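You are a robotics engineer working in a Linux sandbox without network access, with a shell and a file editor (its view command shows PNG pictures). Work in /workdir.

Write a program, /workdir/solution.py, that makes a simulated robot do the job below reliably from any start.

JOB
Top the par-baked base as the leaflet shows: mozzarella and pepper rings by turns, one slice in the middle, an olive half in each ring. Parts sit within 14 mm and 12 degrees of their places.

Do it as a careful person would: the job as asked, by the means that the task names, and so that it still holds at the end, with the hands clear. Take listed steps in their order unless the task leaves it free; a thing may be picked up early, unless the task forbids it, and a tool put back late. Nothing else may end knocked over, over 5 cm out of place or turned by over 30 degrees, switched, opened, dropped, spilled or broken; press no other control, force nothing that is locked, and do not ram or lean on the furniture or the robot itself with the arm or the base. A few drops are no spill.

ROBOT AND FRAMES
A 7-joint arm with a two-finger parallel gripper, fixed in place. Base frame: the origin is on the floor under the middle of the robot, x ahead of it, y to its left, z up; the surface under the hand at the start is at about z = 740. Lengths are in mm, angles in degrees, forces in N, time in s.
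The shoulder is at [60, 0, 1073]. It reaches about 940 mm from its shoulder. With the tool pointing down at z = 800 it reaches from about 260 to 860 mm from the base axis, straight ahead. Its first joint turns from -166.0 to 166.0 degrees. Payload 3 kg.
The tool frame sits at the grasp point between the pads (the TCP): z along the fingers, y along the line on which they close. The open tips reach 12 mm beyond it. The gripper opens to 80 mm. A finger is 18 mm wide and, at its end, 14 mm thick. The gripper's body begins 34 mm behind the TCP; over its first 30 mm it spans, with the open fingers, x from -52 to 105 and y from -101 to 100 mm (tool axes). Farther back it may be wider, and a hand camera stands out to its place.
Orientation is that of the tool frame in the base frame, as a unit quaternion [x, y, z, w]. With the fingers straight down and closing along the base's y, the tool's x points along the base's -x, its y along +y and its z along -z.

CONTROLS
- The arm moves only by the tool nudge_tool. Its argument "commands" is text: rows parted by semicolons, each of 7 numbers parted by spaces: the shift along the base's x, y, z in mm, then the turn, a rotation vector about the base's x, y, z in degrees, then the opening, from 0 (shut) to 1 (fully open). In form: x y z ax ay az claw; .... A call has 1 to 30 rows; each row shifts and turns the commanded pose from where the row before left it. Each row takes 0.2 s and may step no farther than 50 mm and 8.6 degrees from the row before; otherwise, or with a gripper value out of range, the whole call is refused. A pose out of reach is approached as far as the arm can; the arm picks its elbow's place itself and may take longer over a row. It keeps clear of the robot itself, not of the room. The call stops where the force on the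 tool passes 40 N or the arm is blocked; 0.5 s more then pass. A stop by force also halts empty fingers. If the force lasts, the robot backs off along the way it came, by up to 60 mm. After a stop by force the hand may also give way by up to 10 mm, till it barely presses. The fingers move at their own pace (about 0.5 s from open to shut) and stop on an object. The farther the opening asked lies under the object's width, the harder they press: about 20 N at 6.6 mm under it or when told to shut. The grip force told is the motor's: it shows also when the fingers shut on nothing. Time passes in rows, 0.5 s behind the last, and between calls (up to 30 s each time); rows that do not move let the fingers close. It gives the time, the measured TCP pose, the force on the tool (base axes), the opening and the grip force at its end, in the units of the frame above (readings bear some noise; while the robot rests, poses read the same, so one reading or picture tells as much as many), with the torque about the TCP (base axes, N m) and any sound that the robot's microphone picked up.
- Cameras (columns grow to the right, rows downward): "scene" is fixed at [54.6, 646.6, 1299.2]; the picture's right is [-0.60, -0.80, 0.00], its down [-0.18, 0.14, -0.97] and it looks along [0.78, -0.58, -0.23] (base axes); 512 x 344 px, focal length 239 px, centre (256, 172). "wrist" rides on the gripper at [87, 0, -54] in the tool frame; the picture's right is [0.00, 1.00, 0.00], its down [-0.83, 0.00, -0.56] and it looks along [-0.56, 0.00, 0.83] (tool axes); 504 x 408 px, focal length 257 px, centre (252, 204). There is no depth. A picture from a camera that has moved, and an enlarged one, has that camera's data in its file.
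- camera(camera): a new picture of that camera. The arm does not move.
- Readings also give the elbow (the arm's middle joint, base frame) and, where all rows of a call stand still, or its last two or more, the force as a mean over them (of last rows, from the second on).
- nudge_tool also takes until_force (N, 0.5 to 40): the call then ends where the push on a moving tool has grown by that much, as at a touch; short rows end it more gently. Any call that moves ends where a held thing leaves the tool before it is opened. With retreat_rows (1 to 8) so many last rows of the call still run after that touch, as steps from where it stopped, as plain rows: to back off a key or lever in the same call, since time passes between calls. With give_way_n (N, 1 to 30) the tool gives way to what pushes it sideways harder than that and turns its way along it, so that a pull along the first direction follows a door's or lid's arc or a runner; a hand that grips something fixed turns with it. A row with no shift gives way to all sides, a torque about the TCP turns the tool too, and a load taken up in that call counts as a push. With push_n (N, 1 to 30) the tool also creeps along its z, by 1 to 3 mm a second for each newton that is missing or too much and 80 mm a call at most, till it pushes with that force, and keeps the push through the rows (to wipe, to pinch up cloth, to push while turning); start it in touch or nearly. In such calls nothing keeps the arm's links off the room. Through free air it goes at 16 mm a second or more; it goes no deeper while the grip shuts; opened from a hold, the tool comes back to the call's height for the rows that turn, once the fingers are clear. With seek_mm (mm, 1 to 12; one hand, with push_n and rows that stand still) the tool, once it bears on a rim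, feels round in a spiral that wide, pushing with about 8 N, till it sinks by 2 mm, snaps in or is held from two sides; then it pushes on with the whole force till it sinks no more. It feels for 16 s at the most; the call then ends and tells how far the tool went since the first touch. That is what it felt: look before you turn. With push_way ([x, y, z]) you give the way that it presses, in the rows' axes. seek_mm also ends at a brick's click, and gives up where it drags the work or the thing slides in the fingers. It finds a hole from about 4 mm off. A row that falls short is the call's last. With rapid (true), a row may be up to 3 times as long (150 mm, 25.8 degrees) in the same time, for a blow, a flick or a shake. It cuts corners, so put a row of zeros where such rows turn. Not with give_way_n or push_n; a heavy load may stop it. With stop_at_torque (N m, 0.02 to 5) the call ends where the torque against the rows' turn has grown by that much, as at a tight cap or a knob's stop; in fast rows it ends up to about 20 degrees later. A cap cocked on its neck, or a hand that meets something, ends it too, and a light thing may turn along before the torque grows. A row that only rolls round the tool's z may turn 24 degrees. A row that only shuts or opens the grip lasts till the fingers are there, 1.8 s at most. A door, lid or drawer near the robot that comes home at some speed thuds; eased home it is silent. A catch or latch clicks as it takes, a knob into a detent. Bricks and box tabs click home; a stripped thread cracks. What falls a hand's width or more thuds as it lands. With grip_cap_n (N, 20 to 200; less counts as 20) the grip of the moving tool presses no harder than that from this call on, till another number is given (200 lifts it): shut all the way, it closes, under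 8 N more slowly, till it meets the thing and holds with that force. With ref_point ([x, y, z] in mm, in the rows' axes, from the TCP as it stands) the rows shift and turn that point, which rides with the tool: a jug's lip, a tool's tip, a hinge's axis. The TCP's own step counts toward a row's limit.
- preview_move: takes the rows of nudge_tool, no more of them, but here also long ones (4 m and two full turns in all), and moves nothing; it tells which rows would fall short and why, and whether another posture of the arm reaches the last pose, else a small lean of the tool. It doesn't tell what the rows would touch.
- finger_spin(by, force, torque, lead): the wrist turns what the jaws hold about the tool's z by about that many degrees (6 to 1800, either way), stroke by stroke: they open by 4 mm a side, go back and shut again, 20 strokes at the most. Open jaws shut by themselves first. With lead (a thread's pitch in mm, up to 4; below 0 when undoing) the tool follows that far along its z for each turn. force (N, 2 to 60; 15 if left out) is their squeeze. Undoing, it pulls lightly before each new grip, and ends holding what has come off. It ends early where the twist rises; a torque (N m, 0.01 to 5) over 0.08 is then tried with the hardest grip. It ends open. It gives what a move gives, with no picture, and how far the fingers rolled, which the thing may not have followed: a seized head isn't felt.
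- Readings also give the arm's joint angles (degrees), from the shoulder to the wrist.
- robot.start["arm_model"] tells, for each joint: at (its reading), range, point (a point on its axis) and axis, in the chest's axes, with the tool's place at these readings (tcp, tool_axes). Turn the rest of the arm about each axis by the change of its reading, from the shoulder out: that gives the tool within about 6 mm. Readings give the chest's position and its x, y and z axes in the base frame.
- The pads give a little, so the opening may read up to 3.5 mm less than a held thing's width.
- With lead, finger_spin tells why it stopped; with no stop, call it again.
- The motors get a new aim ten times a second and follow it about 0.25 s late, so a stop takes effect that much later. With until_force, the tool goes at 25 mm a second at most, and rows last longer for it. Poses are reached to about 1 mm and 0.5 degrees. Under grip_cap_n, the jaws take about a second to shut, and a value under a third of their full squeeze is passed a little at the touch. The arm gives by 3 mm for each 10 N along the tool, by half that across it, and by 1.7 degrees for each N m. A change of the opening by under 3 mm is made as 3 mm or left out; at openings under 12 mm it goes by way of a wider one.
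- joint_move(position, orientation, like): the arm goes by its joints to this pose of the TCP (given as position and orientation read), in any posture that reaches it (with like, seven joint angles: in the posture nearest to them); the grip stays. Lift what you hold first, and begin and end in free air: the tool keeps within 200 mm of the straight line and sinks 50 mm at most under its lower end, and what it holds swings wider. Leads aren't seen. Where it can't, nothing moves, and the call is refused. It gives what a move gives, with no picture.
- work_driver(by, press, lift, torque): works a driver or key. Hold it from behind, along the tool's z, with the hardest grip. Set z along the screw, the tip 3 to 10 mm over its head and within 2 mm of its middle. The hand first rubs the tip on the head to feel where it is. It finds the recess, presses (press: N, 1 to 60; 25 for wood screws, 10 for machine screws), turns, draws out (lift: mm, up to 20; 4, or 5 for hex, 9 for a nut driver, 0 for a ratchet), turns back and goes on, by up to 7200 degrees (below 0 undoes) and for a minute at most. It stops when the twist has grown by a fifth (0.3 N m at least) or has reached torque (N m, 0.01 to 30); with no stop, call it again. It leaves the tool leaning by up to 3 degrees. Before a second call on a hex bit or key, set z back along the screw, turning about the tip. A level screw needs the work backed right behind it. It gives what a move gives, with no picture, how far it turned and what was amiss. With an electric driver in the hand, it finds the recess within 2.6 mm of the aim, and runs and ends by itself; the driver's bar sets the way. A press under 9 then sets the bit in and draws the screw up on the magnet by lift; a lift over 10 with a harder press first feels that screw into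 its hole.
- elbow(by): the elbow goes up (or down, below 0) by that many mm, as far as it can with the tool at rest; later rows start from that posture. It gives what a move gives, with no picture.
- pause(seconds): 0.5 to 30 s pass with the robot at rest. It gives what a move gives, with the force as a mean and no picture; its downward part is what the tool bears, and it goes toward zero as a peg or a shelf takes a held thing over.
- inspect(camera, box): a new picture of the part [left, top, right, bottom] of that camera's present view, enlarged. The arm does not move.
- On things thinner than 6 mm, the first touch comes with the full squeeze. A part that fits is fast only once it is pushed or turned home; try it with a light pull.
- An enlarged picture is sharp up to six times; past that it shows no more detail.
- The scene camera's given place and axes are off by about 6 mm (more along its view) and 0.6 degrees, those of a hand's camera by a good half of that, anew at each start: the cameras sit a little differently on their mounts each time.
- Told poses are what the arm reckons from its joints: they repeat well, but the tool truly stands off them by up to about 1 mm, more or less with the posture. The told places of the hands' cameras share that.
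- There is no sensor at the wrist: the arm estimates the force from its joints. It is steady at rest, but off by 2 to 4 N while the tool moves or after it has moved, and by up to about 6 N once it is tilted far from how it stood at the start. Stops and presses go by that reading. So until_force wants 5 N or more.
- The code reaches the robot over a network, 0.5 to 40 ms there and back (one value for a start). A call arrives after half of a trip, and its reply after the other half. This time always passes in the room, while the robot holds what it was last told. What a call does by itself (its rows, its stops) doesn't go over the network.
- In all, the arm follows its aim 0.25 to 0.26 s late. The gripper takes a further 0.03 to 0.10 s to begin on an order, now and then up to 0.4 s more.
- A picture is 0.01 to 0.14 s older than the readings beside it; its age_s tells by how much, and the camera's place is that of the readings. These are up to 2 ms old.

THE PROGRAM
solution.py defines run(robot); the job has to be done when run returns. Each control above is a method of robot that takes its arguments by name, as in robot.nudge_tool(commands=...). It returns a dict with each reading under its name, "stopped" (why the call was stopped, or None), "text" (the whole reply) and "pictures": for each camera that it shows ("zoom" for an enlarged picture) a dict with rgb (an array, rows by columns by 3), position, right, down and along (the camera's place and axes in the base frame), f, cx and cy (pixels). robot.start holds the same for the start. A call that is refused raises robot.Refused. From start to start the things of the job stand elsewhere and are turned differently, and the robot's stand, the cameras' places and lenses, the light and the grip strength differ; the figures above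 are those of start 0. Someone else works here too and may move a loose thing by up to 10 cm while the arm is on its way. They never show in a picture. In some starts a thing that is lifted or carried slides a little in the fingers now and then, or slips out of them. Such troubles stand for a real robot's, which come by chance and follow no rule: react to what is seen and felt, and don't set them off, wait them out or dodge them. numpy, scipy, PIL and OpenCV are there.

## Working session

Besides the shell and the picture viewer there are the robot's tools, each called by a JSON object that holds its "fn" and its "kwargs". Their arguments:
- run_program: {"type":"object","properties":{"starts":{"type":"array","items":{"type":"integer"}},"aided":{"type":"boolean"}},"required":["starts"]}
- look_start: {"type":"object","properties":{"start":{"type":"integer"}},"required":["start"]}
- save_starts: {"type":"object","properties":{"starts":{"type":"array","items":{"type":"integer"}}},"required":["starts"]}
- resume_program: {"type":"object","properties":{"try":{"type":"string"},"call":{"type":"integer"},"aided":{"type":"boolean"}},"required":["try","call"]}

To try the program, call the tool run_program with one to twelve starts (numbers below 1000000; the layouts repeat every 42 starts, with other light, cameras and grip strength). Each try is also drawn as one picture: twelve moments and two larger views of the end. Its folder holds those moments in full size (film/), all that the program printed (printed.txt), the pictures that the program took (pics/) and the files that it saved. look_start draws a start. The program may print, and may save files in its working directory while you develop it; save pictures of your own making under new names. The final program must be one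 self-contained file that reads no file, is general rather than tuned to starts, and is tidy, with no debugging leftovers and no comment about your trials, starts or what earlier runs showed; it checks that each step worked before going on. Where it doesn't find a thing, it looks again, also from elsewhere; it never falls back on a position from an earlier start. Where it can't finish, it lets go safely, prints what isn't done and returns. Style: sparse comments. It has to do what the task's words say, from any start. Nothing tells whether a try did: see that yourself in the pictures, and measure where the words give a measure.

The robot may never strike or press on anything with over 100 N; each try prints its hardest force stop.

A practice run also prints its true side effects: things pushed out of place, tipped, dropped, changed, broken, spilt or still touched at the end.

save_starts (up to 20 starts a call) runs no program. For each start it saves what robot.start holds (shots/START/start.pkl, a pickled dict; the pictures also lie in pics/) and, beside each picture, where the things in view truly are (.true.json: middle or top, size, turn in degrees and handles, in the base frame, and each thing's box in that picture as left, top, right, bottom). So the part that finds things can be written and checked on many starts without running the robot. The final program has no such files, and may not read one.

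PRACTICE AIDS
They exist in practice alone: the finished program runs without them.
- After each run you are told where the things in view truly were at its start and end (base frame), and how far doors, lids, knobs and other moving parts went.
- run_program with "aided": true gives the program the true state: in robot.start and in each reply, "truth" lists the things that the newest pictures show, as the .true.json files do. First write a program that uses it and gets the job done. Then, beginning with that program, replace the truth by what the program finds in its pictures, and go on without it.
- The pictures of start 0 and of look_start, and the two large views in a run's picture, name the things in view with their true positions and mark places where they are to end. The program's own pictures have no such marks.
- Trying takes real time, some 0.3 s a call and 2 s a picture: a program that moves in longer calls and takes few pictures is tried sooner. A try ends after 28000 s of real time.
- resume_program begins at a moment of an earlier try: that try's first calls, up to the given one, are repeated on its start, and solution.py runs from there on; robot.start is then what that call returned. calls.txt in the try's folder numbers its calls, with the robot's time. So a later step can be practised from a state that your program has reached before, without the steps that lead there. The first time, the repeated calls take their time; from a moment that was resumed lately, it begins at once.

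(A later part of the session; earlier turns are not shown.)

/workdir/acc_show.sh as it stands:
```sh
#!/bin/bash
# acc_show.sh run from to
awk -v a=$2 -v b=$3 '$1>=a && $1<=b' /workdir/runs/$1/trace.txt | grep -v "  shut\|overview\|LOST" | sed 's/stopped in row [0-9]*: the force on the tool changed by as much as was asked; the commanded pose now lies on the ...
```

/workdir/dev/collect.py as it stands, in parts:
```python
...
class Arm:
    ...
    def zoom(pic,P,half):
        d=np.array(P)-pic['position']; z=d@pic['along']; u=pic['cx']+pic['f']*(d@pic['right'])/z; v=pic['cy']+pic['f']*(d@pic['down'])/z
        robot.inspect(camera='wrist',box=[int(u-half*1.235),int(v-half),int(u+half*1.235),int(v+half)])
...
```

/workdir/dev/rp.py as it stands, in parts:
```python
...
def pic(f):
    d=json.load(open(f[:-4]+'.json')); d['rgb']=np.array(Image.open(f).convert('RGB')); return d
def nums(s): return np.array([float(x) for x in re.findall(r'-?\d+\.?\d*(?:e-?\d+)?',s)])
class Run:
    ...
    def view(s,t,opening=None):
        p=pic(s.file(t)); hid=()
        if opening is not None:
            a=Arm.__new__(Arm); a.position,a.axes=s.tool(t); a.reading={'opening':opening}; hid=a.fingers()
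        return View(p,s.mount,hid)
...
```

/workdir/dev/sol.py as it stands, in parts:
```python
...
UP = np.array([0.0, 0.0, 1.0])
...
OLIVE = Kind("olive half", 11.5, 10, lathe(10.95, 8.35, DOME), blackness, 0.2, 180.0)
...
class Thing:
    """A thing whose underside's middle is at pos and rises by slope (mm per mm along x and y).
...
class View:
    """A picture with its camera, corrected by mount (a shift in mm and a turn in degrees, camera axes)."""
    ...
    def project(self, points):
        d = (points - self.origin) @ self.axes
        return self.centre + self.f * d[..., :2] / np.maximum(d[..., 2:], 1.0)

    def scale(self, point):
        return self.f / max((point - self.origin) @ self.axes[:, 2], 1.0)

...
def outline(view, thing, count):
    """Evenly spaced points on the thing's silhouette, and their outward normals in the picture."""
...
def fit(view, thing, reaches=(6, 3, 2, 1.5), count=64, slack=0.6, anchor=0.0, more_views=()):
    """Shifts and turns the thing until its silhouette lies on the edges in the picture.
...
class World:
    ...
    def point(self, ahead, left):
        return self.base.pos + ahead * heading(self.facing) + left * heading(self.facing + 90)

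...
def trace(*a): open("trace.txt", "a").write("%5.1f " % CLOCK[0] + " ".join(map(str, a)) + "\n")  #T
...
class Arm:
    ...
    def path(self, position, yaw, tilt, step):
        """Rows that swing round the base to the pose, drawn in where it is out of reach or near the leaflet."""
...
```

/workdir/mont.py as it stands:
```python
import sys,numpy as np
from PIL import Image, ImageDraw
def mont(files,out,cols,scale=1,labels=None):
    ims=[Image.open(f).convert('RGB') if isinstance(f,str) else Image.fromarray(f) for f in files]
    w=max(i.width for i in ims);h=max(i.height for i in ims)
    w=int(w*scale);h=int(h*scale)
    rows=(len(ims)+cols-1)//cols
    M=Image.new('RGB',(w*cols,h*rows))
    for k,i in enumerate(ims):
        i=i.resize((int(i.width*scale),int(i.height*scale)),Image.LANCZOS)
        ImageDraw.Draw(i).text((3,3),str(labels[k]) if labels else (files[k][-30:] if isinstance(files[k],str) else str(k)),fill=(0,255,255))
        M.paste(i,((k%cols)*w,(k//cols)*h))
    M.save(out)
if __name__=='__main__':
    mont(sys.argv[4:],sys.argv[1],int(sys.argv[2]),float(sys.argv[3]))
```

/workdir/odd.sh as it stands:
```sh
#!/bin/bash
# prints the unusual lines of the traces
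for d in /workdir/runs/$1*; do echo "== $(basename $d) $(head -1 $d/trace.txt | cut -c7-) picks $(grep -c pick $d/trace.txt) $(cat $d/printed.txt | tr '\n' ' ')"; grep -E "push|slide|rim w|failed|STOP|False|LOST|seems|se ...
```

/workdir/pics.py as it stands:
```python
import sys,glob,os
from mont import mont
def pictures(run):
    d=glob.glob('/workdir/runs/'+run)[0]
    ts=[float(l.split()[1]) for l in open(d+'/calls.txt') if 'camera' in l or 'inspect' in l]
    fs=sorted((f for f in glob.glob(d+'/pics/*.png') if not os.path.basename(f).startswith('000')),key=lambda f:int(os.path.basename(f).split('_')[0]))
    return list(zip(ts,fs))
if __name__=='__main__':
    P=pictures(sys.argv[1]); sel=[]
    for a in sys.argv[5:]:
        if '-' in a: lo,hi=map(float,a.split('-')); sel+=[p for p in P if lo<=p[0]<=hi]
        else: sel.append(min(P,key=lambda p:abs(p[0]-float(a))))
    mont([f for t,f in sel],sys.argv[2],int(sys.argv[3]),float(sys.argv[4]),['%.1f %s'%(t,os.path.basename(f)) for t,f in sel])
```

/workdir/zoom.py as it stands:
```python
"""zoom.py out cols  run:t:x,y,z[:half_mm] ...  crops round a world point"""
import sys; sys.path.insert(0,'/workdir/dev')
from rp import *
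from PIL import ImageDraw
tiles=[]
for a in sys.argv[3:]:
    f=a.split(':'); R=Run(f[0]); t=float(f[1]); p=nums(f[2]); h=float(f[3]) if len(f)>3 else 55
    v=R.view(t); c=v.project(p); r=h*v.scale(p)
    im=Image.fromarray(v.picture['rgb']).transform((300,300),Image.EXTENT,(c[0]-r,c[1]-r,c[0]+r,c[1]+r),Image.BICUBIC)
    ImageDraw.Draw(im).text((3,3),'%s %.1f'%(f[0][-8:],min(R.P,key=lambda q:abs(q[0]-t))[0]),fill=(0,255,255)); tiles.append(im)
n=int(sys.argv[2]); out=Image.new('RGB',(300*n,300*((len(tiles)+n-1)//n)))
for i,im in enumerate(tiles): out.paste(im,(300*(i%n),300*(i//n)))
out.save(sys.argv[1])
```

{"fn": "run_program", "kwargs": {"starts": [145,146,147,148,149,150,151,152]}}

```text
start 145: the program ran to its end; ended at 373 s after 259 calls; force stops 0; side effects: none; picture: runs/051_start145/film.png
truly, at the start (base frame, mm): mozzarella slice middle [613.0, 165.0, 749.0], turned 109.0 degrees; mozzarella slice middle [665.0, 251.0, 749.0], turned 59.0 degrees; mozzarella slice middle [716.0, 175.0, 749.0], turned 15.0 degrees; mozzarella slice middle [751.0, 259.0, 749.0], turned 177.0 degrees; mozzarella slice middle [801.0, 184.0, 749.0], turned -156.0 degrees; green pepper ring middle [819.0, -304.0, 748.0], turned 44.0 degrees; green pepper ring middle [833.0, -405.0, 748.0], turned -19.0 degrees; green pepper ring middle [739.0, -304.0, 748.0], turned 26.0 degrees; green pepper ring middle [739.0, -384.0, 748.0], turned 17.0 degrees; black olive half middle [676.0, -309.0, 749.0], turned 178.0 degrees; black olive half middle [676.0, -379.0, 749.0], turned 168.0 degrees; black olive half middle [634.0, -309.0, 749.0], turned 167.0 degrees; black olive half middle [641.0, -420.0, 749.0], turned -65.0 degrees; par-baked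 base middle [712.0, -70.0, 759.0], turned -90.0 degrees; round serving board middle [712.0, -70.0, 746.0], turned -90.0 degrees
truly, at the end (base frame, mm): mozzarella slice middle [766.0, -17.0, 764.0], turned 109.0 degrees; mozzarella slice middle [767.0, -125.0, 764.0], turned -17.0 degrees; mozzarella slice middle [659.0, -15.0, 764.0], turned -38.0 degrees; mozzarella slice middle [712.0, -70.0, 764.0], turned 154.0 degrees; mozzarella slice middle [659.0, -123.0, 764.0], turned -166.0 degrees; green pepper ring middle [790.0, -70.0, 763.0], turned 89.0 degrees; green pepper ring middle [712.0, -146.0, 763.0], turned 0.0 degrees; green pepper ring middle [714.0, 6.0, 763.0], turned 89.0 degrees; green pepper ring middle [637.0, -69.0, 763.0], turned -1.0 degrees; black olive half middle [714.0, 5.0, 764.0], turned -86.0 degrees; black olive half middle [791.0, -70.0, 764.0], turned -88.0 degrees; black olive half middle [638.0, -69.0, 764.0], turned -88.0 degrees; black olive half middle [713.0, -147.0, 764.0], turned -87.0 degrees; par-baked base middle [712.0, -70.0, 759.0], turned -90.0 degrees; round serving board middle [712.0, -70.0, 746.0], turned -90.0 degrees

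start 146: the program ran to its end; ended at 446 s after 318 calls; force stops 0; side effects: none; picture: runs/051_start146/film.png
truly, at the start (base frame, mm): mozzarella slice middle [594.0, 167.0, 749.0], turned -47.0 degrees; mozzarella slice middle [639.0, 246.0, 749.0], turned 51.0 degrees; mozzarella slice middle [679.0, 164.0, 749.0], turned 7.0 degrees; mozzarella slice middle [724.0, 242.0, 749.0], turned 169.0 degrees; mozzarella slice middle [763.0, 161.0, 749.0], turned -164.0 degrees; green pepper ring middle [752.0, -300.0, 748.0], turned 44.0 degrees; green pepper ring middle [752.0, -380.0, 748.0], turned 92.0 degrees; green pepper ring middle [672.0, -300.0, 748.0], turned 26.0 degrees; green pepper ring middle [672.0, -380.0, 748.0], turned 17.0 degrees; black olive half middle [609.0, -305.0, 749.0], turned 178.0 degrees; black olive half middle [609.0, -375.0, 749.0], turned 168.0 degrees; black olive half middle [544.0, -309.0, 749.0], turned -101.0 degrees; black olive half middle [519.0, -395.0, 745.0], turned 33.0 degrees; par-baked base middle [662.0, -70.0, 759.0], turned -90.0 degrees; round serving board middle [662.0, -70.0, 746.0], turned -90.0 degrees; white tray middle [667.0, -340.0, 745.0], turned -90.0 degrees
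truly, at the end (base frame, mm): mozzarella slice middle [717.0, -123.0, 764.0], turned -108.0 degrees; mozzarella slice middle [662.0, -69.0, 764.0], turned 27.0 degrees; mozzarella slice middle [717.0, -16.0, 764.0], turned 0.0 degrees; mozzarella slice middle [610.0, -16.0, 764.0], turned 109.0 degrees; mozzarella slice middle [609.0, -123.0, 764.0], turned -171.0 degrees; green pepper ring middle [663.0, 7.0, 763.0], turned 91.0 degrees; green pepper ring middle [664.0, -146.0, 763.0], turned 90.0 degrees; green pepper ring middle [740.0, -69.0, 763.0], turned 90.0 degrees; green pepper ring middle [587.0, -69.0, 763.0], turned 0.0 degrees; black olive half middle [740.0, -69.0, 764.0], turned -88.0 degrees; black olive half middle [664.0, 6.0, 764.0], turned -89.0 degrees; black olive half middle [664.0, -145.0, 764.0], turned -89.0 degrees; black olive half middle [587.0, -68.0, 764.0], turned 89.0 degrees; par-baked base middle [662.0, -70.0, 759.0], turned -90.0 degrees; round serving board middle [662.0, -70.0, 746.0], turned -90.0 degrees; black tray middle [680.0, 204.0, 745.0], turned -92.0 degrees

start 147: the program ran to its end; ended at 357 s after 244 calls; force stops 0; side effects: none; picture: runs/051_start147/film.png
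truly, at the start (base frame, mm): mozzarella slice middle [190.0, 683.0, 749.0], turned -48.0 degrees; mozzarella slice middle [161.0, 780.0, 749.0], turned 100.0 degrees; mozzarella slice middle [249.0, 757.0, 749.0], turned 57.0 degrees; mozzarella slice middle [220.0, 843.0, 749.0], turned -142.0 degrees; mozzarella slice middle [307.0, 820.0, 749.0], turned -115.0 degrees; green pepper ring middle [643.0, 496.0, 748.0], turned 91.0 degrees; green pepper ring middle [721.0, 428.0, 748.0], turned -151.0 degrees; green pepper ring middle [587.0, 438.0, 748.0], turned 72.0 degrees; green pepper ring middle [646.0, 383.0, 748.0], turned 63.0 degrees; black olive half middle [548.0, 389.0, 749.0], turned -135.0 degrees; black olive half middle [599.0, 341.0, 749.0], turned -145.0 degrees; black olive half middle [519.0, 358.0, 749.0], turned -147.0 degrees; black olive half middle [570.0, 310.0, 749.0], turned -148.0 degrees; par-baked base middle [412.0, 595.0, 759.0], turned -45.0 degrees; round serving board middle [412.0, 595.0, 746.0], turned -45.0 degrees; black tray middle [220.0, 784.0, 745.0], turned -43.0 degrees
truly, at the end (base frame, mm): mozzarella slice middle [486.0, 595.0, 764.0], turned -107.0 degrees; mozzarella slice middle [414.0, 518.0, 764.0], turned 79.0 degrees; mozzarella slice middle [412.0, 594.0, 764.0], turned 42.0 degrees; mozzarella slice middle [336.0, 595.0, 764.0], turned 121.0 degrees; mozzarella slice middle [411.0, 671.0, 764.0], turned -129.0 degrees; green pepper ring middle [359.0, 649.0, 763.0], turned 46.0 degrees; green pepper ring middle [468.0, 543.0, 763.0], turned 135.0 degrees; green pepper ring middle [465.0, 650.0, 763.0], turned 136.0 degrees; green pepper ring middle [360.0, 541.0, 763.0], turned 136.0 degrees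; black olive half middle [358.0, 650.0, 764.0], turned -43.0 degrees; black olive half middle [466.0, 651.0, 764.0], turned -43.0 degrees; black olive half middle [469.0, 543.0, 764.0], turned -43.0 degrees; black olive half middle [360.0, 542.0, 764.0], turned -44.0 degrees; par-baked base middle [412.0, 595.0, 759.0], turned -45.0 degrees; round serving board middle [412.0, 595.0, 746.0], turned -45.0 degrees; white tray middle [613.0, 407.0, 745.0], turned -43.0 degrees

start 148: the program ran to its end; ended at 533 s after 347 calls; force stops 0; side effects: none; picture: runs/051_start148/film.png
truly, at the start (base frame, mm): mozzarella slice middle [247.0, 636.0, 749.0], turned -1.0 degrees; mozzarella slice middle [222.0, 722.0, 749.0], turned 97.0 degrees; mozzarella slice middle [308.0, 694.0, 749.0], turned 53.0 degrees; mozzarella slice middle [284.0, 782.0, 749.0], turned -145.0 degrees; mozzarella slice middle [370.0, 753.0, 749.0], turned -118.0 degrees; green pepper ring middle [709.0, 426.0, 748.0], turned 89.0 degrees; green pepper ring middle [765.0, 369.0, 748.0], turned 137.0 degrees; green pepper ring middle [652.0, 369.0, 748.0], turned 71.0 degrees; green pepper ring middle [709.0, 313.0, 748.0], turned 62.0 degrees; black olive half middle [611.0, 321.0, 749.0], turned -137.0 degrees; black olive half middle [660.0, 272.0, 749.0], turned -147.0 degrees; black olive half middle [585.0, 223.0, 745.0], turned 124.0 degrees; black olive half middle [645.0, 201.0, 749.0], turned 157.0 degrees
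truly, at the end (base frame, mm): mozzarella slice middle [484.0, 448.0, 764.0], turned -24.0 degrees; mozzarella slice middle [484.0, 524.0, 764.0], turned 78.0 degrees; mozzarella slice middle [558.0, 523.0, 764.0], turned -15.0 degrees; mozzarella slice middle [409.0, 524.0, 764.0], turned 161.0 degrees; mozzarella slice middle [484.0, 600.0, 764.0], turned -118.0 degrees; green pepper ring middle [430.0, 580.0, 763.0], turned 135.0 degrees; green pepper ring middle [537.0, 471.0, 763.0], turned 45.0 degrees; green pepper ring middle [537.0, 579.0, 763.0], turned 136.0 degrees; green pepper ring middle [430.0, 471.0, 763.0], turned 45.0 degrees; black olive half middle [430.0, 579.0, 764.0], turned -44.0 degrees; black olive half middle [537.0, 578.0, 764.0], turned -43.0 degrees; black olive half middle [429.0, 471.0, 764.0], turned 135.0 degrees; black olive half middle [536.0, 471.0, 764.0], turned 133.0 degrees; par-baked base middle [482.0, 525.0, 759.0], turned -45.0 degrees; round serving board middle [482.0, 525.0, 746.0], turned -45.0 degrees

start 149: the program ran to its end; ended at 401 s after 289 calls; force stops 0; side effects: none; picture: runs/051_start149/film.png
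truly, at the start (base frame, mm): mozzarella slice middle [613.0, 229.0, 749.0], turned -54.0 degrees; mozzarella slice middle [666.0, 302.0, 749.0], turned 44.0 degrees; mozzarella slice middle [697.0, 216.0, 749.0], turned 1.0 degrees; mozzarella slice middle [751.0, 289.0, 749.0], turned 162.0 degrees; mozzarella slice middle [781.0, 203.0, 749.0], turned -171.0 degrees; green pepper ring middle [807.0, -276.0, 748.0], turned 41.0 degrees; green pepper ring middle [727.0, -270.0, 748.0], turned 22.0 degrees; black tray middle [703.0, 256.0, 745.0], turned -99.0 degrees
truly, at the end (base frame, mm): mozzarella slice middle [767.0, 34.0, 764.0], turned -69.0 degrees; mozzarella slice middle [659.0, 33.0, 764.0], turned -23.0 degrees; mozzarella slice middle [712.0, -20.0, 764.0], turned -11.0 degrees; mozzarella slice middle [766.0, -74.0, 764.0], turned 101.0 degrees; mozzarella slice middle [658.0, -73.0, 764.0], turned -178.0 degrees; green pepper ring middle [789.0, -20.0, 763.0], turned 91.0 degrees; green pepper ring middle [713.0, -95.0, 763.0], turned -1.0 degrees; green pepper ring middle [713.0, 57.0, 763.0], turned 91.0 degrees; green pepper ring middle [637.0, -21.0, 763.0], turned 0.0 degrees; black olive half middle [712.0, 58.0, 764.0], turned -89.0 degrees; black olive half middle [636.0, -21.0, 764.0], turned -89.0 degrees; black olive half middle [788.0, -19.0, 764.0], turned 91.0 degrees; black olive half middle [711.0, -94.0, 764.0], turned -88.0 degrees; par-baked base middle [712.0, -20.0, 759.0], turned -90.0 degrees; round serving board middle [712.0, -20.0, 746.0], turned -90.0 degrees; black tray middle [703.0, 256.0, 745.0], turned -99.0 degrees

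start 150: the program ran to its end; ended at 340 s after 245 calls; force stops 0; side effects: none; picture: runs/051_start150/film.png
truly, at the start (base frame, mm): mozzarella slice middle [578.0, 204.0, 749.0], turned -40.0 degrees; mozzarella slice middle [614.0, 287.0, 749.0], turned 58.0 degrees; mozzarella slice middle [663.0, 211.0, 749.0], turned 14.0 degrees; mozzarella slice middle [700.0, 294.0, 749.0], turned 176.0 degrees; mozzarella slice middle [748.0, 218.0, 749.0], turned -157.0 degrees; green pepper ring middle [753.0, -247.0, 748.0], turned 47.0 degrees; green pepper ring middle [756.0, -327.0, 748.0], turned 95.0 degrees; green pepper ring middle [673.0, -251.0, 748.0], turned 28.0 degrees; green pepper ring middle [677.0, -331.0, 748.0], turned 20.0 degrees; black olive half middle [610.0, -259.0, 749.0], turned -179.0 degrees; black olive half middle [613.0, -329.0, 749.0], turned 171.0 degrees; black olive half middle [568.0, -261.0, 749.0], turned 169.0 degrees; black olive half middle [554.0, -303.0, 749.0], turned -124.0 degrees; par-baked base middle [662.0, -20.0, 759.0], turned -90.0 degrees; round serving board middle [662.0, -20.0, 746.0], turned -90.0 degrees; white tray middle [670.0, -291.0, 745.0], turned -87.0 degrees
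truly, at the end (base frame, mm): mozzarella slice middle [716.0, -73.0, 764.0], turned -99.0 degrees; mozzarella slice middle [610.0, -76.0, 764.0], turned 35.0 degrees; mozzarella slice middle [608.0, 32.0, 764.0], turned -45.0 degrees; mozzarella slice middle [662.0, -23.0, 764.0], turned 162.0 degrees; mozzarella slice middle [716.0, 32.0, 764.0], turned -171.0 degrees; green pepper ring middle [663.0, 56.0, 763.0], turned 92.0 degrees; green pepper ring middle [588.0, -22.0, 763.0], turned 91.0 degrees; green pepper ring middle [664.0, -97.0, 763.0], turned 0.0 degrees; green pepper ring middle [739.0, -20.0, 763.0], turned 91.0 degrees; black olive half middle [739.0, -20.0, 764.0], turned -88.0 degrees; black olive half middle [664.0, 56.0, 764.0], turned -90.0 degrees; black olive half middle [589.0, -22.0, 764.0], turned -90.0 degrees; black olive half middle [665.0, -98.0, 764.0], turned -89.0 degrees; par-baked base middle [662.0, -20.0, 759.0], turned -90.0 degrees; round serving board middle [662.0, -20.0, 746.0], turned -90.0 degrees; black tray middle [660.0, 251.0, 745.0], turned -85.0 degrees

start 151: the program ran to its end; ended at 426 s after 301 calls; force stops 0; side effects: none; picture: runs/051_start151/film.png
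truly, at the start (base frame, mm): mozzarella slice middle [345.0, 563.0, 749.0], turned 4.0 degrees; mozzarella slice middle [312.0, 647.0, 749.0], turned 102.0 degrees; mozzarella slice middle [400.0, 627.0, 749.0], turned 58.0 degrees; mozzarella slice middle [368.0, 712.0, 749.0], turned -140.0 degrees; mozzarella slice middle [456.0, 691.0, 749.0], turned -113.0 degrees; green pepper ring middle [770.0, 374.0, 748.0], turned 50.0 degrees; green pepper ring middle [853.0, 310.0, 748.0], turned 129.0 degrees; green pepper ring middle [723.0, 298.0, 748.0], turned 71.0 degrees; green pepper ring middle [779.0, 242.0, 748.0], turned 62.0 degrees; black olive half middle [682.0, 250.0, 749.0], turned -137.0 degrees; black olive half middle [633.0, 221.0, 749.0], turned 139.0 degrees; black olive half middle [701.0, 171.0, 749.0], turned -150.0 degrees
truly, at the end (base frame, mm): mozzarella slice middle [553.0, 527.0, 764.0], turned 11.0 degrees; mozzarella slice middle [629.0, 453.0, 764.0], turned 42.0 degrees; mozzarella slice middle [554.0, 377.0, 764.0], turned 51.0 degrees; mozzarella slice middle [554.0, 453.0, 764.0], turned -163.0 degrees; mozzarella slice middle [476.0, 454.0, 764.0], turned -173.0 degrees; green pepper ring middle [608.0, 508.0, 763.0], turned -45.0 degrees; green pepper ring middle [607.0, 399.0, 763.0], turned 45.0 degrees; green pepper ring middle [501.0, 508.0, 763.0], turned 135.0 degrees; green pepper ring middle [500.0, 400.0, 763.0], turned 45.0 degrees; black olive half middle [502.0, 507.0, 764.0], turned -46.0 degrees; black olive half middle [502.0, 401.0, 764.0], turned 137.0 degrees; black olive half middle [608.0, 400.0, 764.0], turned 134.0 degrees; black olive half middle [609.0, 509.0, 764.0], turned -43.0 degrees;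 par-baked base middle [553.0, 454.0, 759.0], turned -45.0 degrees; round serving board middle [553.0, 454.0, 746.0], turned -45.0 degrees

start 152: the program ran to its end; ended at 593 s after 426 calls; force stops 0; side effects: none; picture: runs/051_start152/film.png
truly, at the start (base frame, mm): mozzarella slice middle [629.0, 165.0, 749.0], turned -44.0 degrees; mozzarella slice middle [670.0, 245.0, 749.0], turned 54.0 degrees; mozzarella slice middle [714.0, 166.0, 749.0], turned 10.0 degrees; mozzarella slice middle [756.0, 246.0, 749.0], turned 172.0 degrees; mozzarella slice middle [799.0, 167.0, 749.0], turned -161.0 degrees; green pepper ring middle [806.0, -294.0, 748.0], turned 44.0 degrees; green pepper ring middle [806.0, -374.0, 748.0], turned 92.0 degrees; green pepper ring middle [726.0, -294.0, 748.0], turned 25.0 degrees; green pepper ring middle [726.0, -374.0, 748.0], turned 17.0 degrees; black olive half middle [663.0, -299.0, 749.0], turned 178.0 degrees; black olive half middle [657.0, -352.0, 749.0], turned 55.0 degrees; black olive half middle [598.0, -301.0, 749.0], turned 105.0 degrees; black olive half middle [607.0, -403.0, 749.0], turned -56.0 degrees; par-baked base middle [712.0, -70.0, 759.0], turned -90.0 degrees; round serving board middle [712.0, -70.0, 746.0], turned -90.0 degrees
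truly, at the end (base frame, mm): mozzarella slice middle [766.0, -122.0, 764.0], turned -99.0 degrees; mozzarella slice middle [765.0, -16.0, 764.0], turned 38.0 degrees; mozzarella slice middle [712.0, -70.0, 764.0], turned -5.0 degrees; mozzarella slice middle [657.0, -124.0, 764.0], turned 157.0 degrees; mozzarella slice middle [662.0, -18.0, 764.0], turned 49.0 degrees; green pepper ring middle [788.0, -70.0, 763.0], turned 90.0 degrees; green pepper ring middle [713.0, -145.0, 763.0], turned 0.0 degrees; green pepper ring middle [711.0, 6.0, 763.0], turned 90.0 degrees; green pepper ring middle [638.0, -70.0, 763.0], turned 0.0 degrees; black olive half middle [712.0, 5.0, 764.0], turned 90.0 degrees; black olive half middle [789.0, -70.0, 764.0], turned 87.0 degrees; black olive half middle [638.0, -70.0, 764.0], turned 89.0 degrees; black olive half middle [714.0, -146.0, 764.0], turned -91.0 degrees; par-baked base middle [712.0, -70.0, 759.0], turned -90.0 degrees; round serving board middle [712.0, -70.0, 746.0], turned -90.0 degrees; black tray middle [713.0, 206.0, 745.0], turned -89.0 degrees
```

```bash
cd /workdir; for d in runs/051*; do echo "== $d $(cat $d/printed.txt)"; grep -E "close|mount" $d/trace.txt | cut -c1-110; done; ./odd.sh 051 120
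```

```text
== runs/051_start145 
 28.6 mount [ 4.8 -3.6  2.9 -0.  -0.   0. ] base [713.1 -69.8 759. ] facing -0.4 [5, 4, 4] 2
369.0    close [715.4   6.1 759. ] yaw -84.7 m1.00 -> -83.7 m1.00 sw-0.1
369.0    close [791.6 -69.6 759. ] yaw -85.4 m1.00 -> -84.4 m0.98 sw0.1
369.0    close [639.  -67.8 759. ] yaw -86.8 m1.00 -> -89.7 m1.00 sw0.1
369.0    close [ 714.  -146.3  759. ] yaw -86.0 m1.00 -> -87.9 m1.00 sw-0.0
== runs/051_start146 
 26.8 mount [ 1.6  1.2 -0.6 -0.1 -0.3  0.2] base [663.3 -69.3 759. ] facing 0.1 [5, 4, 4] 2
442.6    close [664.    6.8 759. ] yaw -88.0 m1.00 -> -86.9 m1.00 sw-0.2
442.6    close [740.1 -67.8 759. ] yaw -88.2 m1.00 -> -87.1 m0.98 sw0.1
442.6    close [587.2 -67.1 759. ] yaw 89.8 m1.00 -> 88.6 m1.00 sw-0.0
442.6    close [ 664.7 -144.1  759. ] yaw -87.6 m1.00 -> 89.8 m1.00 sw-0.1
== runs/051_start147 
 27.7 mount [-0.5 -1.9  1.5  0.2 -0.1 -0.2] base [412.6 595.8 759. ] facing 45.9 [5, 4, 4] 2
353.8    close [359.6 650.2 759. ] yaw -43.1 m1.00 -> -43.0 m1.00 sw-0.2
353.8    close [466.6 651.1 759. ] yaw -43.4 m1.00 -> -42.4 m0.95 sw0.1
353.8    close [361.3 541.6 759. ] yaw -43.7 m1.00 -> -44.3 m1.00 sw0.1
353.8    close [470.4 543.1 759. ] yaw -43.3 m1.00 -> -48.5 m1.00 sw-0.2
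== runs/051_start148 
 30.0 mount [ 5.6 -0.7 -1.  -0.  -0.   0.2] base [482.5 524.5 759. ] facing 45.0 [5, 4, 4] 2
 99.3 mount [ 5.5  0.1 -2.2  0.1 -0.   0.2] base [482.6 524.4 759. ] facing 45.0 [5, 4, 3] 2
343.1    close [429.7 575.8 759. ] yaw -66.2 m0.72 -> -68.3 m0.58 sw1.0
529.0    close [429.8 578.3 759. ] yaw -47.2 m0.83 -> -40.7 m1.00 sw-0.2
529.0    close [536.6 577.5 759. ] yaw -45.1 m1.00 -> -37.8 m0.91 sw0.1
529.0    close [429.5 470.4 759. ] yaw -45.2 m1.00 -> -43.7 m0.97 sw0.0
529.0    close [536.2 470.1 759. ] yaw -47.5 m1.00 -> -48.5 m0.95 sw-0.1
== runs/051_start149 
 27.8 mount [ 1.2  1.6 -1.7  0.  -0.1  0.2] base [711.4 -20.  759. ] facing -0.1 [5, 4, 4] 2
397.2    close [710.8  57.9 759. ] yaw 89.4 m1.00 -> -88.3 m1.00 sw-0.2
397.2    close [786.9 -18.7 759. ] yaw -89.8 m1.00 -> -88.2 m0.95 sw0.1
397.2    close [635.  -20.4 759. ] yaw 88.8 m1.00 -> -89.9 m1.00 sw0.0
397.2    close [710.5 -94.6 759. ] yaw 89.6 m1.00 -> 86.4 m1.00 sw-0.2
== runs/051_start150 
 26.0 mount [-0.1 -1.8 -1.3  0.1  0.   0. ] base [663.5 -20.8 759. ] facing 0.9 [5, 4, 4] 2
336.5    close [664.4  55.5 759. ] yaw 89.4 m1.00 -> -88.9 m1.00 sw-0.1
336.5    close [740.  -20.1 759. ] yaw -87.7 m1.00 -> -85.6 m0.97 sw0.1
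336.5    close [589.4 -22.8 759. ] yaw 88.5 m1.00 -> 88.9 m1.00 sw0.0
336.5    close [666.1 -98.9 759. ] yaw -89.1 m1.00 -> 86.2 m1.00 sw-0.2
== runs/051_start151 
 29.5 mount [-2.9 -0.4  0.7  0.   0.3  0.2] base [553.9 453.3 759. ] facing 44.9 [5, 4, 4] 2
422.4    close [503.4 507.5 759. ] yaw -44.6 m1.00 -> -43.8 m1.00 sw-0.2
422.4    close [609.6 508.2 759. ] yaw -42.4 m1.00 -> -43.8 m1.00 sw0.1
422.4    close [502.1 400.6 759. ] yaw -41.3 m1.00 -> -42.9 m1.00 sw0.0
422.4    close [609.3 400.  759. ] yaw -44.3 m1.00 -> -47.7 m1.00 sw-0.1
== runs/051_start152 
 27.0 mount [ 0.2 -0.2  1.1 -0.1  0.  -0.2] base [713.3 -68.8 759. ] facing 0.1 [5, 4, 4] 2
331.4    close [713.7   6.9 759. ] yaw 89.5 m1.00 -> -87.7 m1.00 sw-0.1
331.4    close [790.1 -69.1 759. ] yaw 86.7 m0.83 -> 89.8 m0.92 sw0.2
538.3    close [713.6   6.9 759. ] yaw -87.7 m1.00 -> -87.2 m1.00 sw-0.1
538.3    close [790.  -69.1 759. ] yaw 89.8 m0.92 -> 89.5 m0.94 sw0.2
538.3    close [639.2 -68.6 759. ] yaw 89.5 m1.00 -> 89.4 m1.00 sw0.1
588.7    close [713.7   6.9 759. ] yaw -87.2 m1.00 -> -87.5 m1.00 sw-0.1
588.7    close [790.1 -69.1 759. ] yaw 89.5 m0.94 -> 89.9 m0.91 sw0.2
588.7    close [639.3 -68.6 759. ] yaw 89.4 m1.00 -> 89.6 m1.00 sw0.1
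588.7    close [ 715.2 -144.6  759. ] yaw 89.0 m1.00 -> 87.4 m0.97 sw0.0
== 051_start145 mount [ 4.8 -3.6  2.9 -0.  -0.   0. ] base [713.1 -69.8 759. ] facing -0.4 [5, 4, 4] 2 picks 13 
 66.9    STOP stopped in row 18: the force on the tool changed by as much as was asked; the commanded pose now lies on t
 69.7    STOP stopped in row 6: the force on the tool changed by as much as was asked; the commanded pose now lies on th
164.4   hand [ 0.3  2.8 14. ] yaw 0.1 m0.31/0.62 sw-0.0 False w43.2 F0.6
240.6 push pepper ring [ 834. -405.  744.] (array([ 830.4, -399. ,  763.3]), array([ 805. , -373.5,  763.3]), '121/-35')
258.7    gone pepper ring [ 834.3 -405.5  744. ] m0.03 True False
== 051_start146 mount [ 1.6  1.2 -0.6 -0.1 -0.3  0.2] base [663.3 -69.3 759. ] facing 0.1 [5, 4, 4] 2 picks 15 
 62.0    STOP stopped in row 16: the force on the tool changed by as much as was asked; the commanded pose now lies on t
 64.6    STOP stopped in row 6: the force on the tool changed by as much as was asked; the commanded pose now lies on th
138.3    STOP stopped in row 2: the held thing left the tool; the commanded pose is now the measured one [724.7 243.4 76
327.1   put [ 617.8 -309.3  744. ] drop 2.5 yaw -2 [-0.1 -0.4  0.1]
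365.9 push olive half [ 545.  -308.2  744. ] (array([ 521.5, -308.2,  764.6]), array([ 547.5, -308.2,  764.6]), '-0/0')
405.8   put [ 596.1 -309.   744. ] drop 2.5 yaw 26 [ 0.1 -0.   0.2]
== 051_start147 mount [-0.5 -1.9  1.5  0.2 -0.1 -0.2] base [412.6 595.8 759. ] facing 45.9 [5, 4, 4] 2 picks 13 
 64.1    STOP stopped in row 20: the force on the tool changed by as much as was asked; the commanded pose now lies on t
 66.9    STOP stopped in row 6: the force on the tool changed by as much as was asked; the commanded pose now lies on th
== 051_start148 mount [ 5.6 -0.7 -1.  -0.  -0.   0.2] base [482.5 524.5 759. ] facing 45.0 [5, 4, 4] 2 picks 15 
 66.8    STOP stopped in row 16: the force on the tool changed by as much as was asked; the commanded pose now lies on t
 69.4    STOP stopped in row 6: the force on the tool changed by as much as was asked; the commanded pose now lies on th
226.3   hand [ 1.1 -2.4 15.6] yaw 0.2 m0.30/0.59 sw0.3 False w43.0 F0.8
338.5 seems unfilled
386.9 push olive half [585.6 222.9 740. ] None
398.3   put [605.7 309.  744. ] drop 2.5 yaw 52 [-0.1  0.3  0.8]
450.6 push olive half [645.2 200.5 744. ] (array([645.2, 177. , 764.6]), array([645.2, 203. , 764.6]), '90/0')
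465.0    gone olive half [645.3 200.1 744. ] m0.23 True False
480.3 push olive half [645.5 216.  744. ] (array([645.5, 192.5, 764.6]), array([645.5, 218.5, 764.6]), '90/0')
== 051_start149 mount [ 1.2  1.6 -1.7  0.  -0.1  0.2] base [711.4 -20.  759. ] facing -0.1 [5, 4, 4] 2 picks 14 
 62.9    STOP stopped in row 18: the force on the tool changed by as much as was asked; the commanded pose now lies on t
 65.7    STOP stopped in row 7: the force on the tool changed by as much as was asked; the commanded pose now lies on th
320.6 push olive half [ 603.1 -374.2  744. ] (array([ 586.5, -390.9,  764.6]), array([ 604.9, -372.5,  764.6]), '45/0')
360.2   put [ 649.8 -275.3  744. ] drop 2.5 yaw 44 [-0.3  0.6 -0.3]
== 051_start150 mount [-0.1 -1.8 -1.3  0.1  0.   0. ] base [663.5 -20.8 759. ] facing 0.9 [5, 4, 4] 2 picks 13 
 63.6    STOP stopped in row 15: the force on the tool changed by as much as was asked; the commanded pose now lies on t
 66.2    STOP stopped in row 6: the force on the tool changed by as much as was asked; the commanded pose now lies on th
140.6   hand [-2.3  0.6 14.9] yaw 0.2 m0.28/0.61 sw0.1 False w42.9 F1.4
== 051_start151 mount [-2.9 -0.4  0.7  0.   0.3  0.2] base [553.9 453.3 759. ] facing 44.9 [5, 4, 4] 2 picks 15 
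 70.7    STOP stopped in row 18: the force on the tool changed by as much as was asked; the commanded pose now lies on t
 73.3    STOP stopped in row 6: the force on the tool changed by as much as was asked; the commanded pose now lies on th
147.5   hand [-7.5 -0.5 14.1] yaw -0.2 m0.02/0.61 sw0.0 False w42.9 F0.1
258.1 push pepper ring [853.3 309.4 744. ] (array([848.1, 310. , 762.7]), array([817. , 292. , 762.7]), '174/-25')
276.3    gone pepper ring [853.9 309.7 744. ] m0.00 False False
386.7   put [675.5 237.2 744. ] drop 2.5 yaw 35 [ 0.2 -0.9  0.3]
== 051_start152 mount [ 0.2 -0.2  1.1 -0.1  0.  -0.2] base [713.3 -68.8 759. ] facing 0.1 [5, 4, 4] 2 picks 19 
 66.0    STOP stopped in row 18: the force on the tool changed by as much as was asked; the commanded pose now lies on t
 68.3    STOP stopped in row 4: the force on the tool changed by as much as was asked; the commanded pose now lies on th
164.0   hand [-0.7 -0.9 13.9] yaw 0.1 m0.11/0.61 sw-0.1 False w42.6 F0.0
167.2   LOST
196.4   hand [ 1.2  0.5 15.7] yaw -0.1 m0.31/0.66 sw-0.9 False w42.9 F0.8
327.1 seems unfilled
336.2 push olive half [ 599.7 -299.9  744. ] (array([ 576.2, -299.9,  764.6]), array([ 602.2, -299.9,  764.6]), '-0/0')
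378.0   put [ 652.  -302.6  744. ] drop 2.5 yaw -22 [-0.1  0.2  0.4]
414.6 push olive half [ 608.8 -401.8  744. ] (array([ 592.2, -418.5,  764.6]), array([ 610.6, -400.1,  764.6]), '45/0')
456.8    STOP stopped in row 10: the held thing left the tool; the commanded pose is now the measured one [ 713.3 -144.1
456.8   hand [-15.1  -3.4  13.7] yaw -81.9 m0.09/0.42 sw-0.0 False w13.9 F0.0
460.3   LOST
499.7   put [ 652.9 -301.1  744. ] drop 2.5 yaw 45 [-0.5  0.1  0.1]
530.6   put [ 713.4 -362.7  744. ] drop 2.5 yaw 95 [ 0.2  0.  -0.6]
533.7 seems unfilled
```

```bash
cd /workdir; ./acc_show.sh 051_start148 315 400 150; cat > /tmp/t4.py <<'E'
import sys,glob; sys.path.insert(0,'/workdir/dev')
from rp import *
from PIL import ImageDraw
tiles=[]
for name in ('051_start147','051_start148','051_start150'):
    R=Run(name)
    fs=sorted(glob.glob(R.dir+'/pics/*zoom.png'),key=lambda s:int(s.split('/')[-1].split('_')[0]))[-4:]
    L=[l for l in R.T if 'close' in l][-4:]
    for f_,l in zip(fs,L):
        n=nums(l); p=n[1:4]; v=View(pic(f_),R.mount)
        f=fit(v,Thing(OLIVE,p,n[4]))
        c=v.project(p+UP*4); r=17*v.scale(p); S=300/(2*r)
        im=Image.fromarray(v.picture['rgb']).transform((300,300),Image.EXTENT,(c[0]-r+.5,c[1]-r+.5,c[0]+r+.5,c[1]+r+.5),Image.BICUBIC)
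        im=im.point(lambda x:255*(x/255)**0.6)
        d=ImageDraw.Draw(im); pts,_=outline(v,f,48)
        for q in (v.project(pts)-c+r)*S: d.ellipse((q[0]-.7,q[1]-.7,q[0]+.7,q[1]+.7),fill=(0,255,255))
        d.text((3,3),'%s %.1f'%(name[-3:],f.yaw),fill=(255,255,0)); tiles.append(im)
out=Image.new('RGB',(1200,900))
for i,im in enumerate(tiles): out.paste(im,(300*(i%4),300*(i//4)))
out.save('/tmp/z.png')
E
python3 /tmp/t4.py
```

```text
318.1 -> [ 1.3 -0.1 0. ] yaw -0.4 m1.00
324.7 pick olive [611. 321.1 744. ] yaw 42 m1.00 grip 42/0 w28/13.8 c0.0 now [-0.2 -0.6] 1.00/1.00
329.7 hand [-1.1 -1.5 15. ] yaw 0.8 m0.55/0.55 sw0.3 True w16.0 F9.4
332.9 hand [ 0.3 0.1 15. ] yaw 0.6 m0.48/0.48 sw0.2 True w16.0 F9.8
335.1 put [429.4 579. 759. ] drop 8.5 yaw 134 [ 0.4 -0.1 0.5]
338.5 -> [ 0.6 -2.6 0. ] yaw -21.2 m0.72
338.5 seems unfilled
343.1 close [429.7 575.8 759. ] yaw -66.2 m0.72 -> -68.3 m0.58 sw1.0
353.5 pick olive [660.2 271.6 744. ] yaw 33 m1.00 grip 33/0 w28/13.8 c0.0 now [0.3 0.1] 1.00/1.00
358.4 hand [-0.2 -1.6 13.7] yaw -0.0 m0.58/0.58 sw0.2 True w16.2 F9.5
362.0 hand [ 1.1 -0.1 13.7] yaw -1.1 m0.48/0.48 sw0.2 True w16.2 F9.2
364.3 put [536.6 578.4 759. ] drop 10.0 yaw 136 [ 0.1 0.2 -0.5]
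367.7 -> [ 0.2 -1. 0. ] yaw -0.1 m1.00
382.6 examine olive [585.4 223.6 740. ] [0. 0. 0.] -> [586.3 223.4 739.1] [ 0.09 -0. 0. ] m0.98/1.00 sw-0.1
386.9 push olive [585.6 222.9 740. ] None
389.0 pick olive [585.6 222.9 740. ] yaw -55 m1.00 grip 50/-20 w33/18.5 c5.3 now [-0. -0.2] 1.00/1.00
394.1 hand [-8.4 -1.5 14.2] yaw 67.9 m0.67/0.67 sw0.1 True w20.4 F6.8
395.5 hand [-8.6 -1.4 14.1] yaw 66.5 m0.67/0.67 sw0.1 True w20.4 F6.7
398.3 put [605.7 309. 744. ] drop 2.5 yaw 52 [-0.1 0.3 0.8]
```

View /tmp/z.png

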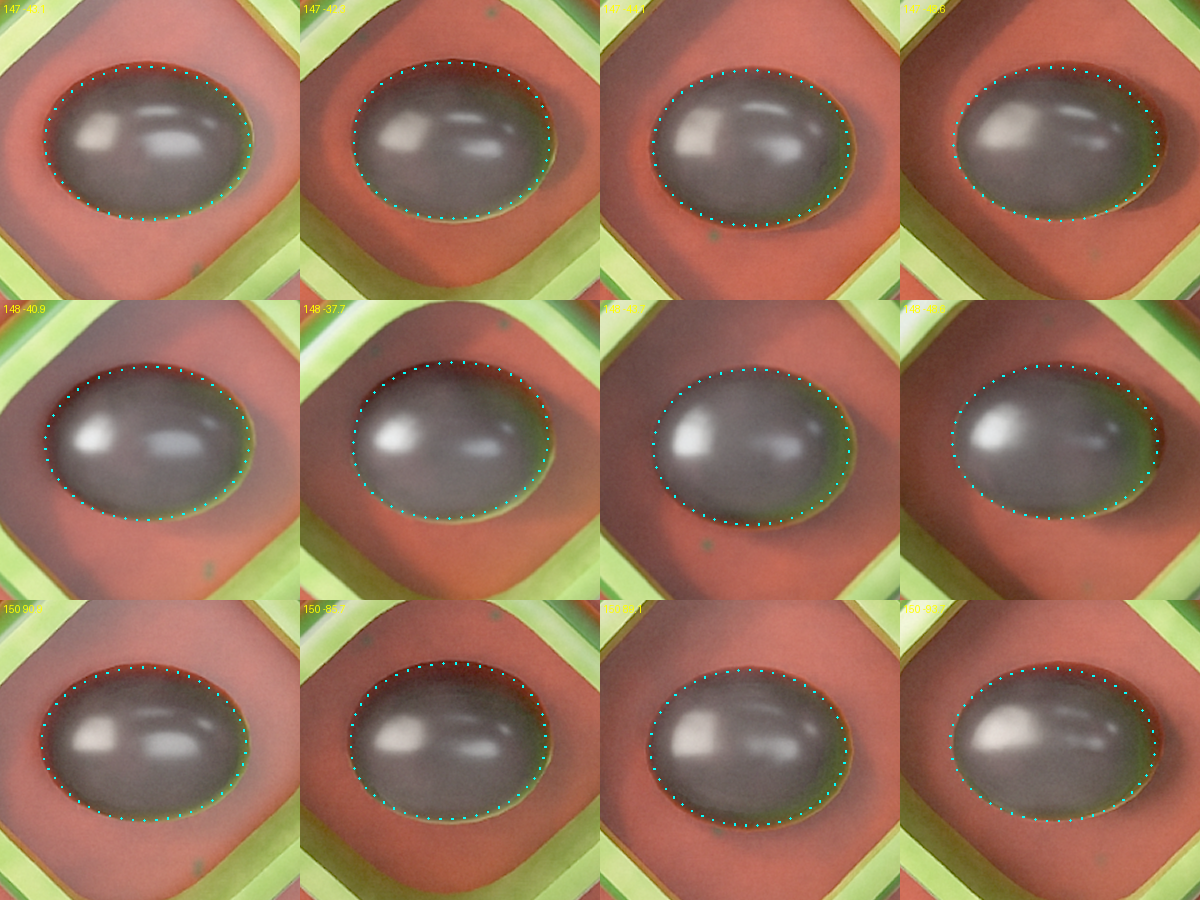

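```bash
cd /workdir; cat pics.py; cat > /tmp/mkset.py <<'E'
import sys,glob,pickle,os; sys.path.insert(0,'/workdir/dev')
from rp import *
S=[]
for d in sorted(glob.glob('/workdir/runs/0[345]*_start*')):
    name=os.path.basename(d)
    if int(name[:3])<33 or not os.path.exists(d+'/trace.txt'): continue
    try: R=Run(name)
    except Exception as e: continue
    if float(R.T[0].split()[0])>60: continue
    kind=None; puts=[]
    m=[l for l in R.T if 'mount' in l]; n=nums(m[-1]); R.mount=n[1:7]; R.facing=n[10]
    for i,l in enumerate(R.T):
        if ' pick ' in l: kind=l.split()[2]
        if '  put ' in l and kind=='olive':
            n=nums(l)
            if n[3]==759 and i+1<len(R.T):
                nx=[x for x in R.T[i+1:i+4] if ' -> [' in x and 'examine' not in x]
                if nx:
                    q=nums(nx[0])
                    v=R.view(q[0],28.0); S.append(('put',name,q[0],v.picture,R.mount,v.hidden_by,n[1:4],R.facing+90)); puts.append(n[1:4])
    ov=[l for l in R.T if 'overview' in l]
    if ov and len(puts)==4 and 'MOVED' not in ' '.join(ov):
        t=float(ov[-1].split()[0]); fs=[f for tt,f in R.P if abs(tt-t)<0.3 and 'wrist' in f]
        if fs:
            v=View(pic(fs[0]),R.mount)
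            for p in puts: S.append(('over',name,t,v.picture,R.mount,(),p,R.facing+90))
print(len(S),sum(s[0]=='put' for s in S)); pickle.dump(S,open('/tmp/olset.pkl','wb'))
E
python3 /tmp/mkset.py; python3 zoom.py /tmp/z.png 4 051_start148:338.5:430,579,764:25 051_start148:353.5:430,579,764:25 051_start148:367.7:430,579,764:25; ls runs/051_start148/pics | grep zoom.png
```

```text
import sys,glob,os
from mont import mont
def pictures(run):
    d=glob.glob('/workdir/runs/'+run)[0]
    ts=[float(l.split()[1]) for l in open(d+'/calls.txt') if 'camera' in l or 'inspect' in l]
    fs=sorted((f for f in glob.glob(d+'/pics/*.png') if not os.path.basename(f).startswith('000')),key=lambda f:int(os.path.basename(f).split('_')[0]))
    return list(zip(ts,fs))
if __name__=='__main__':
    P=pictures(sys.argv[1]); sel=[]
    for a in sys.argv[5:]:
        if '-' in a: lo,hi=map(float,a.split('-')); sel+=[p for p in P if lo<=p[0]<=hi]
        else: sel.append(min(P,key=lambda p:abs(p[0]-float(a))))
    mont([f for t,f in sel],sys.argv[2],int(sys.argv[3]),float(sys.argv[4]),['%.1f %s'%(t,os.path.basename(f)) for t,f in sel])
490 258
227_zoom.png
230_zoom.png
240_zoom.png
251_zoom.png
255_zoom.png
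277_zoom.png
280_zoom.png
302_zoom.png
305_zoom.png
367_zoom.png
370_zoom.png
379_zoom.png
380_zoom.png
381_zoom.png
382_zoom.png
```

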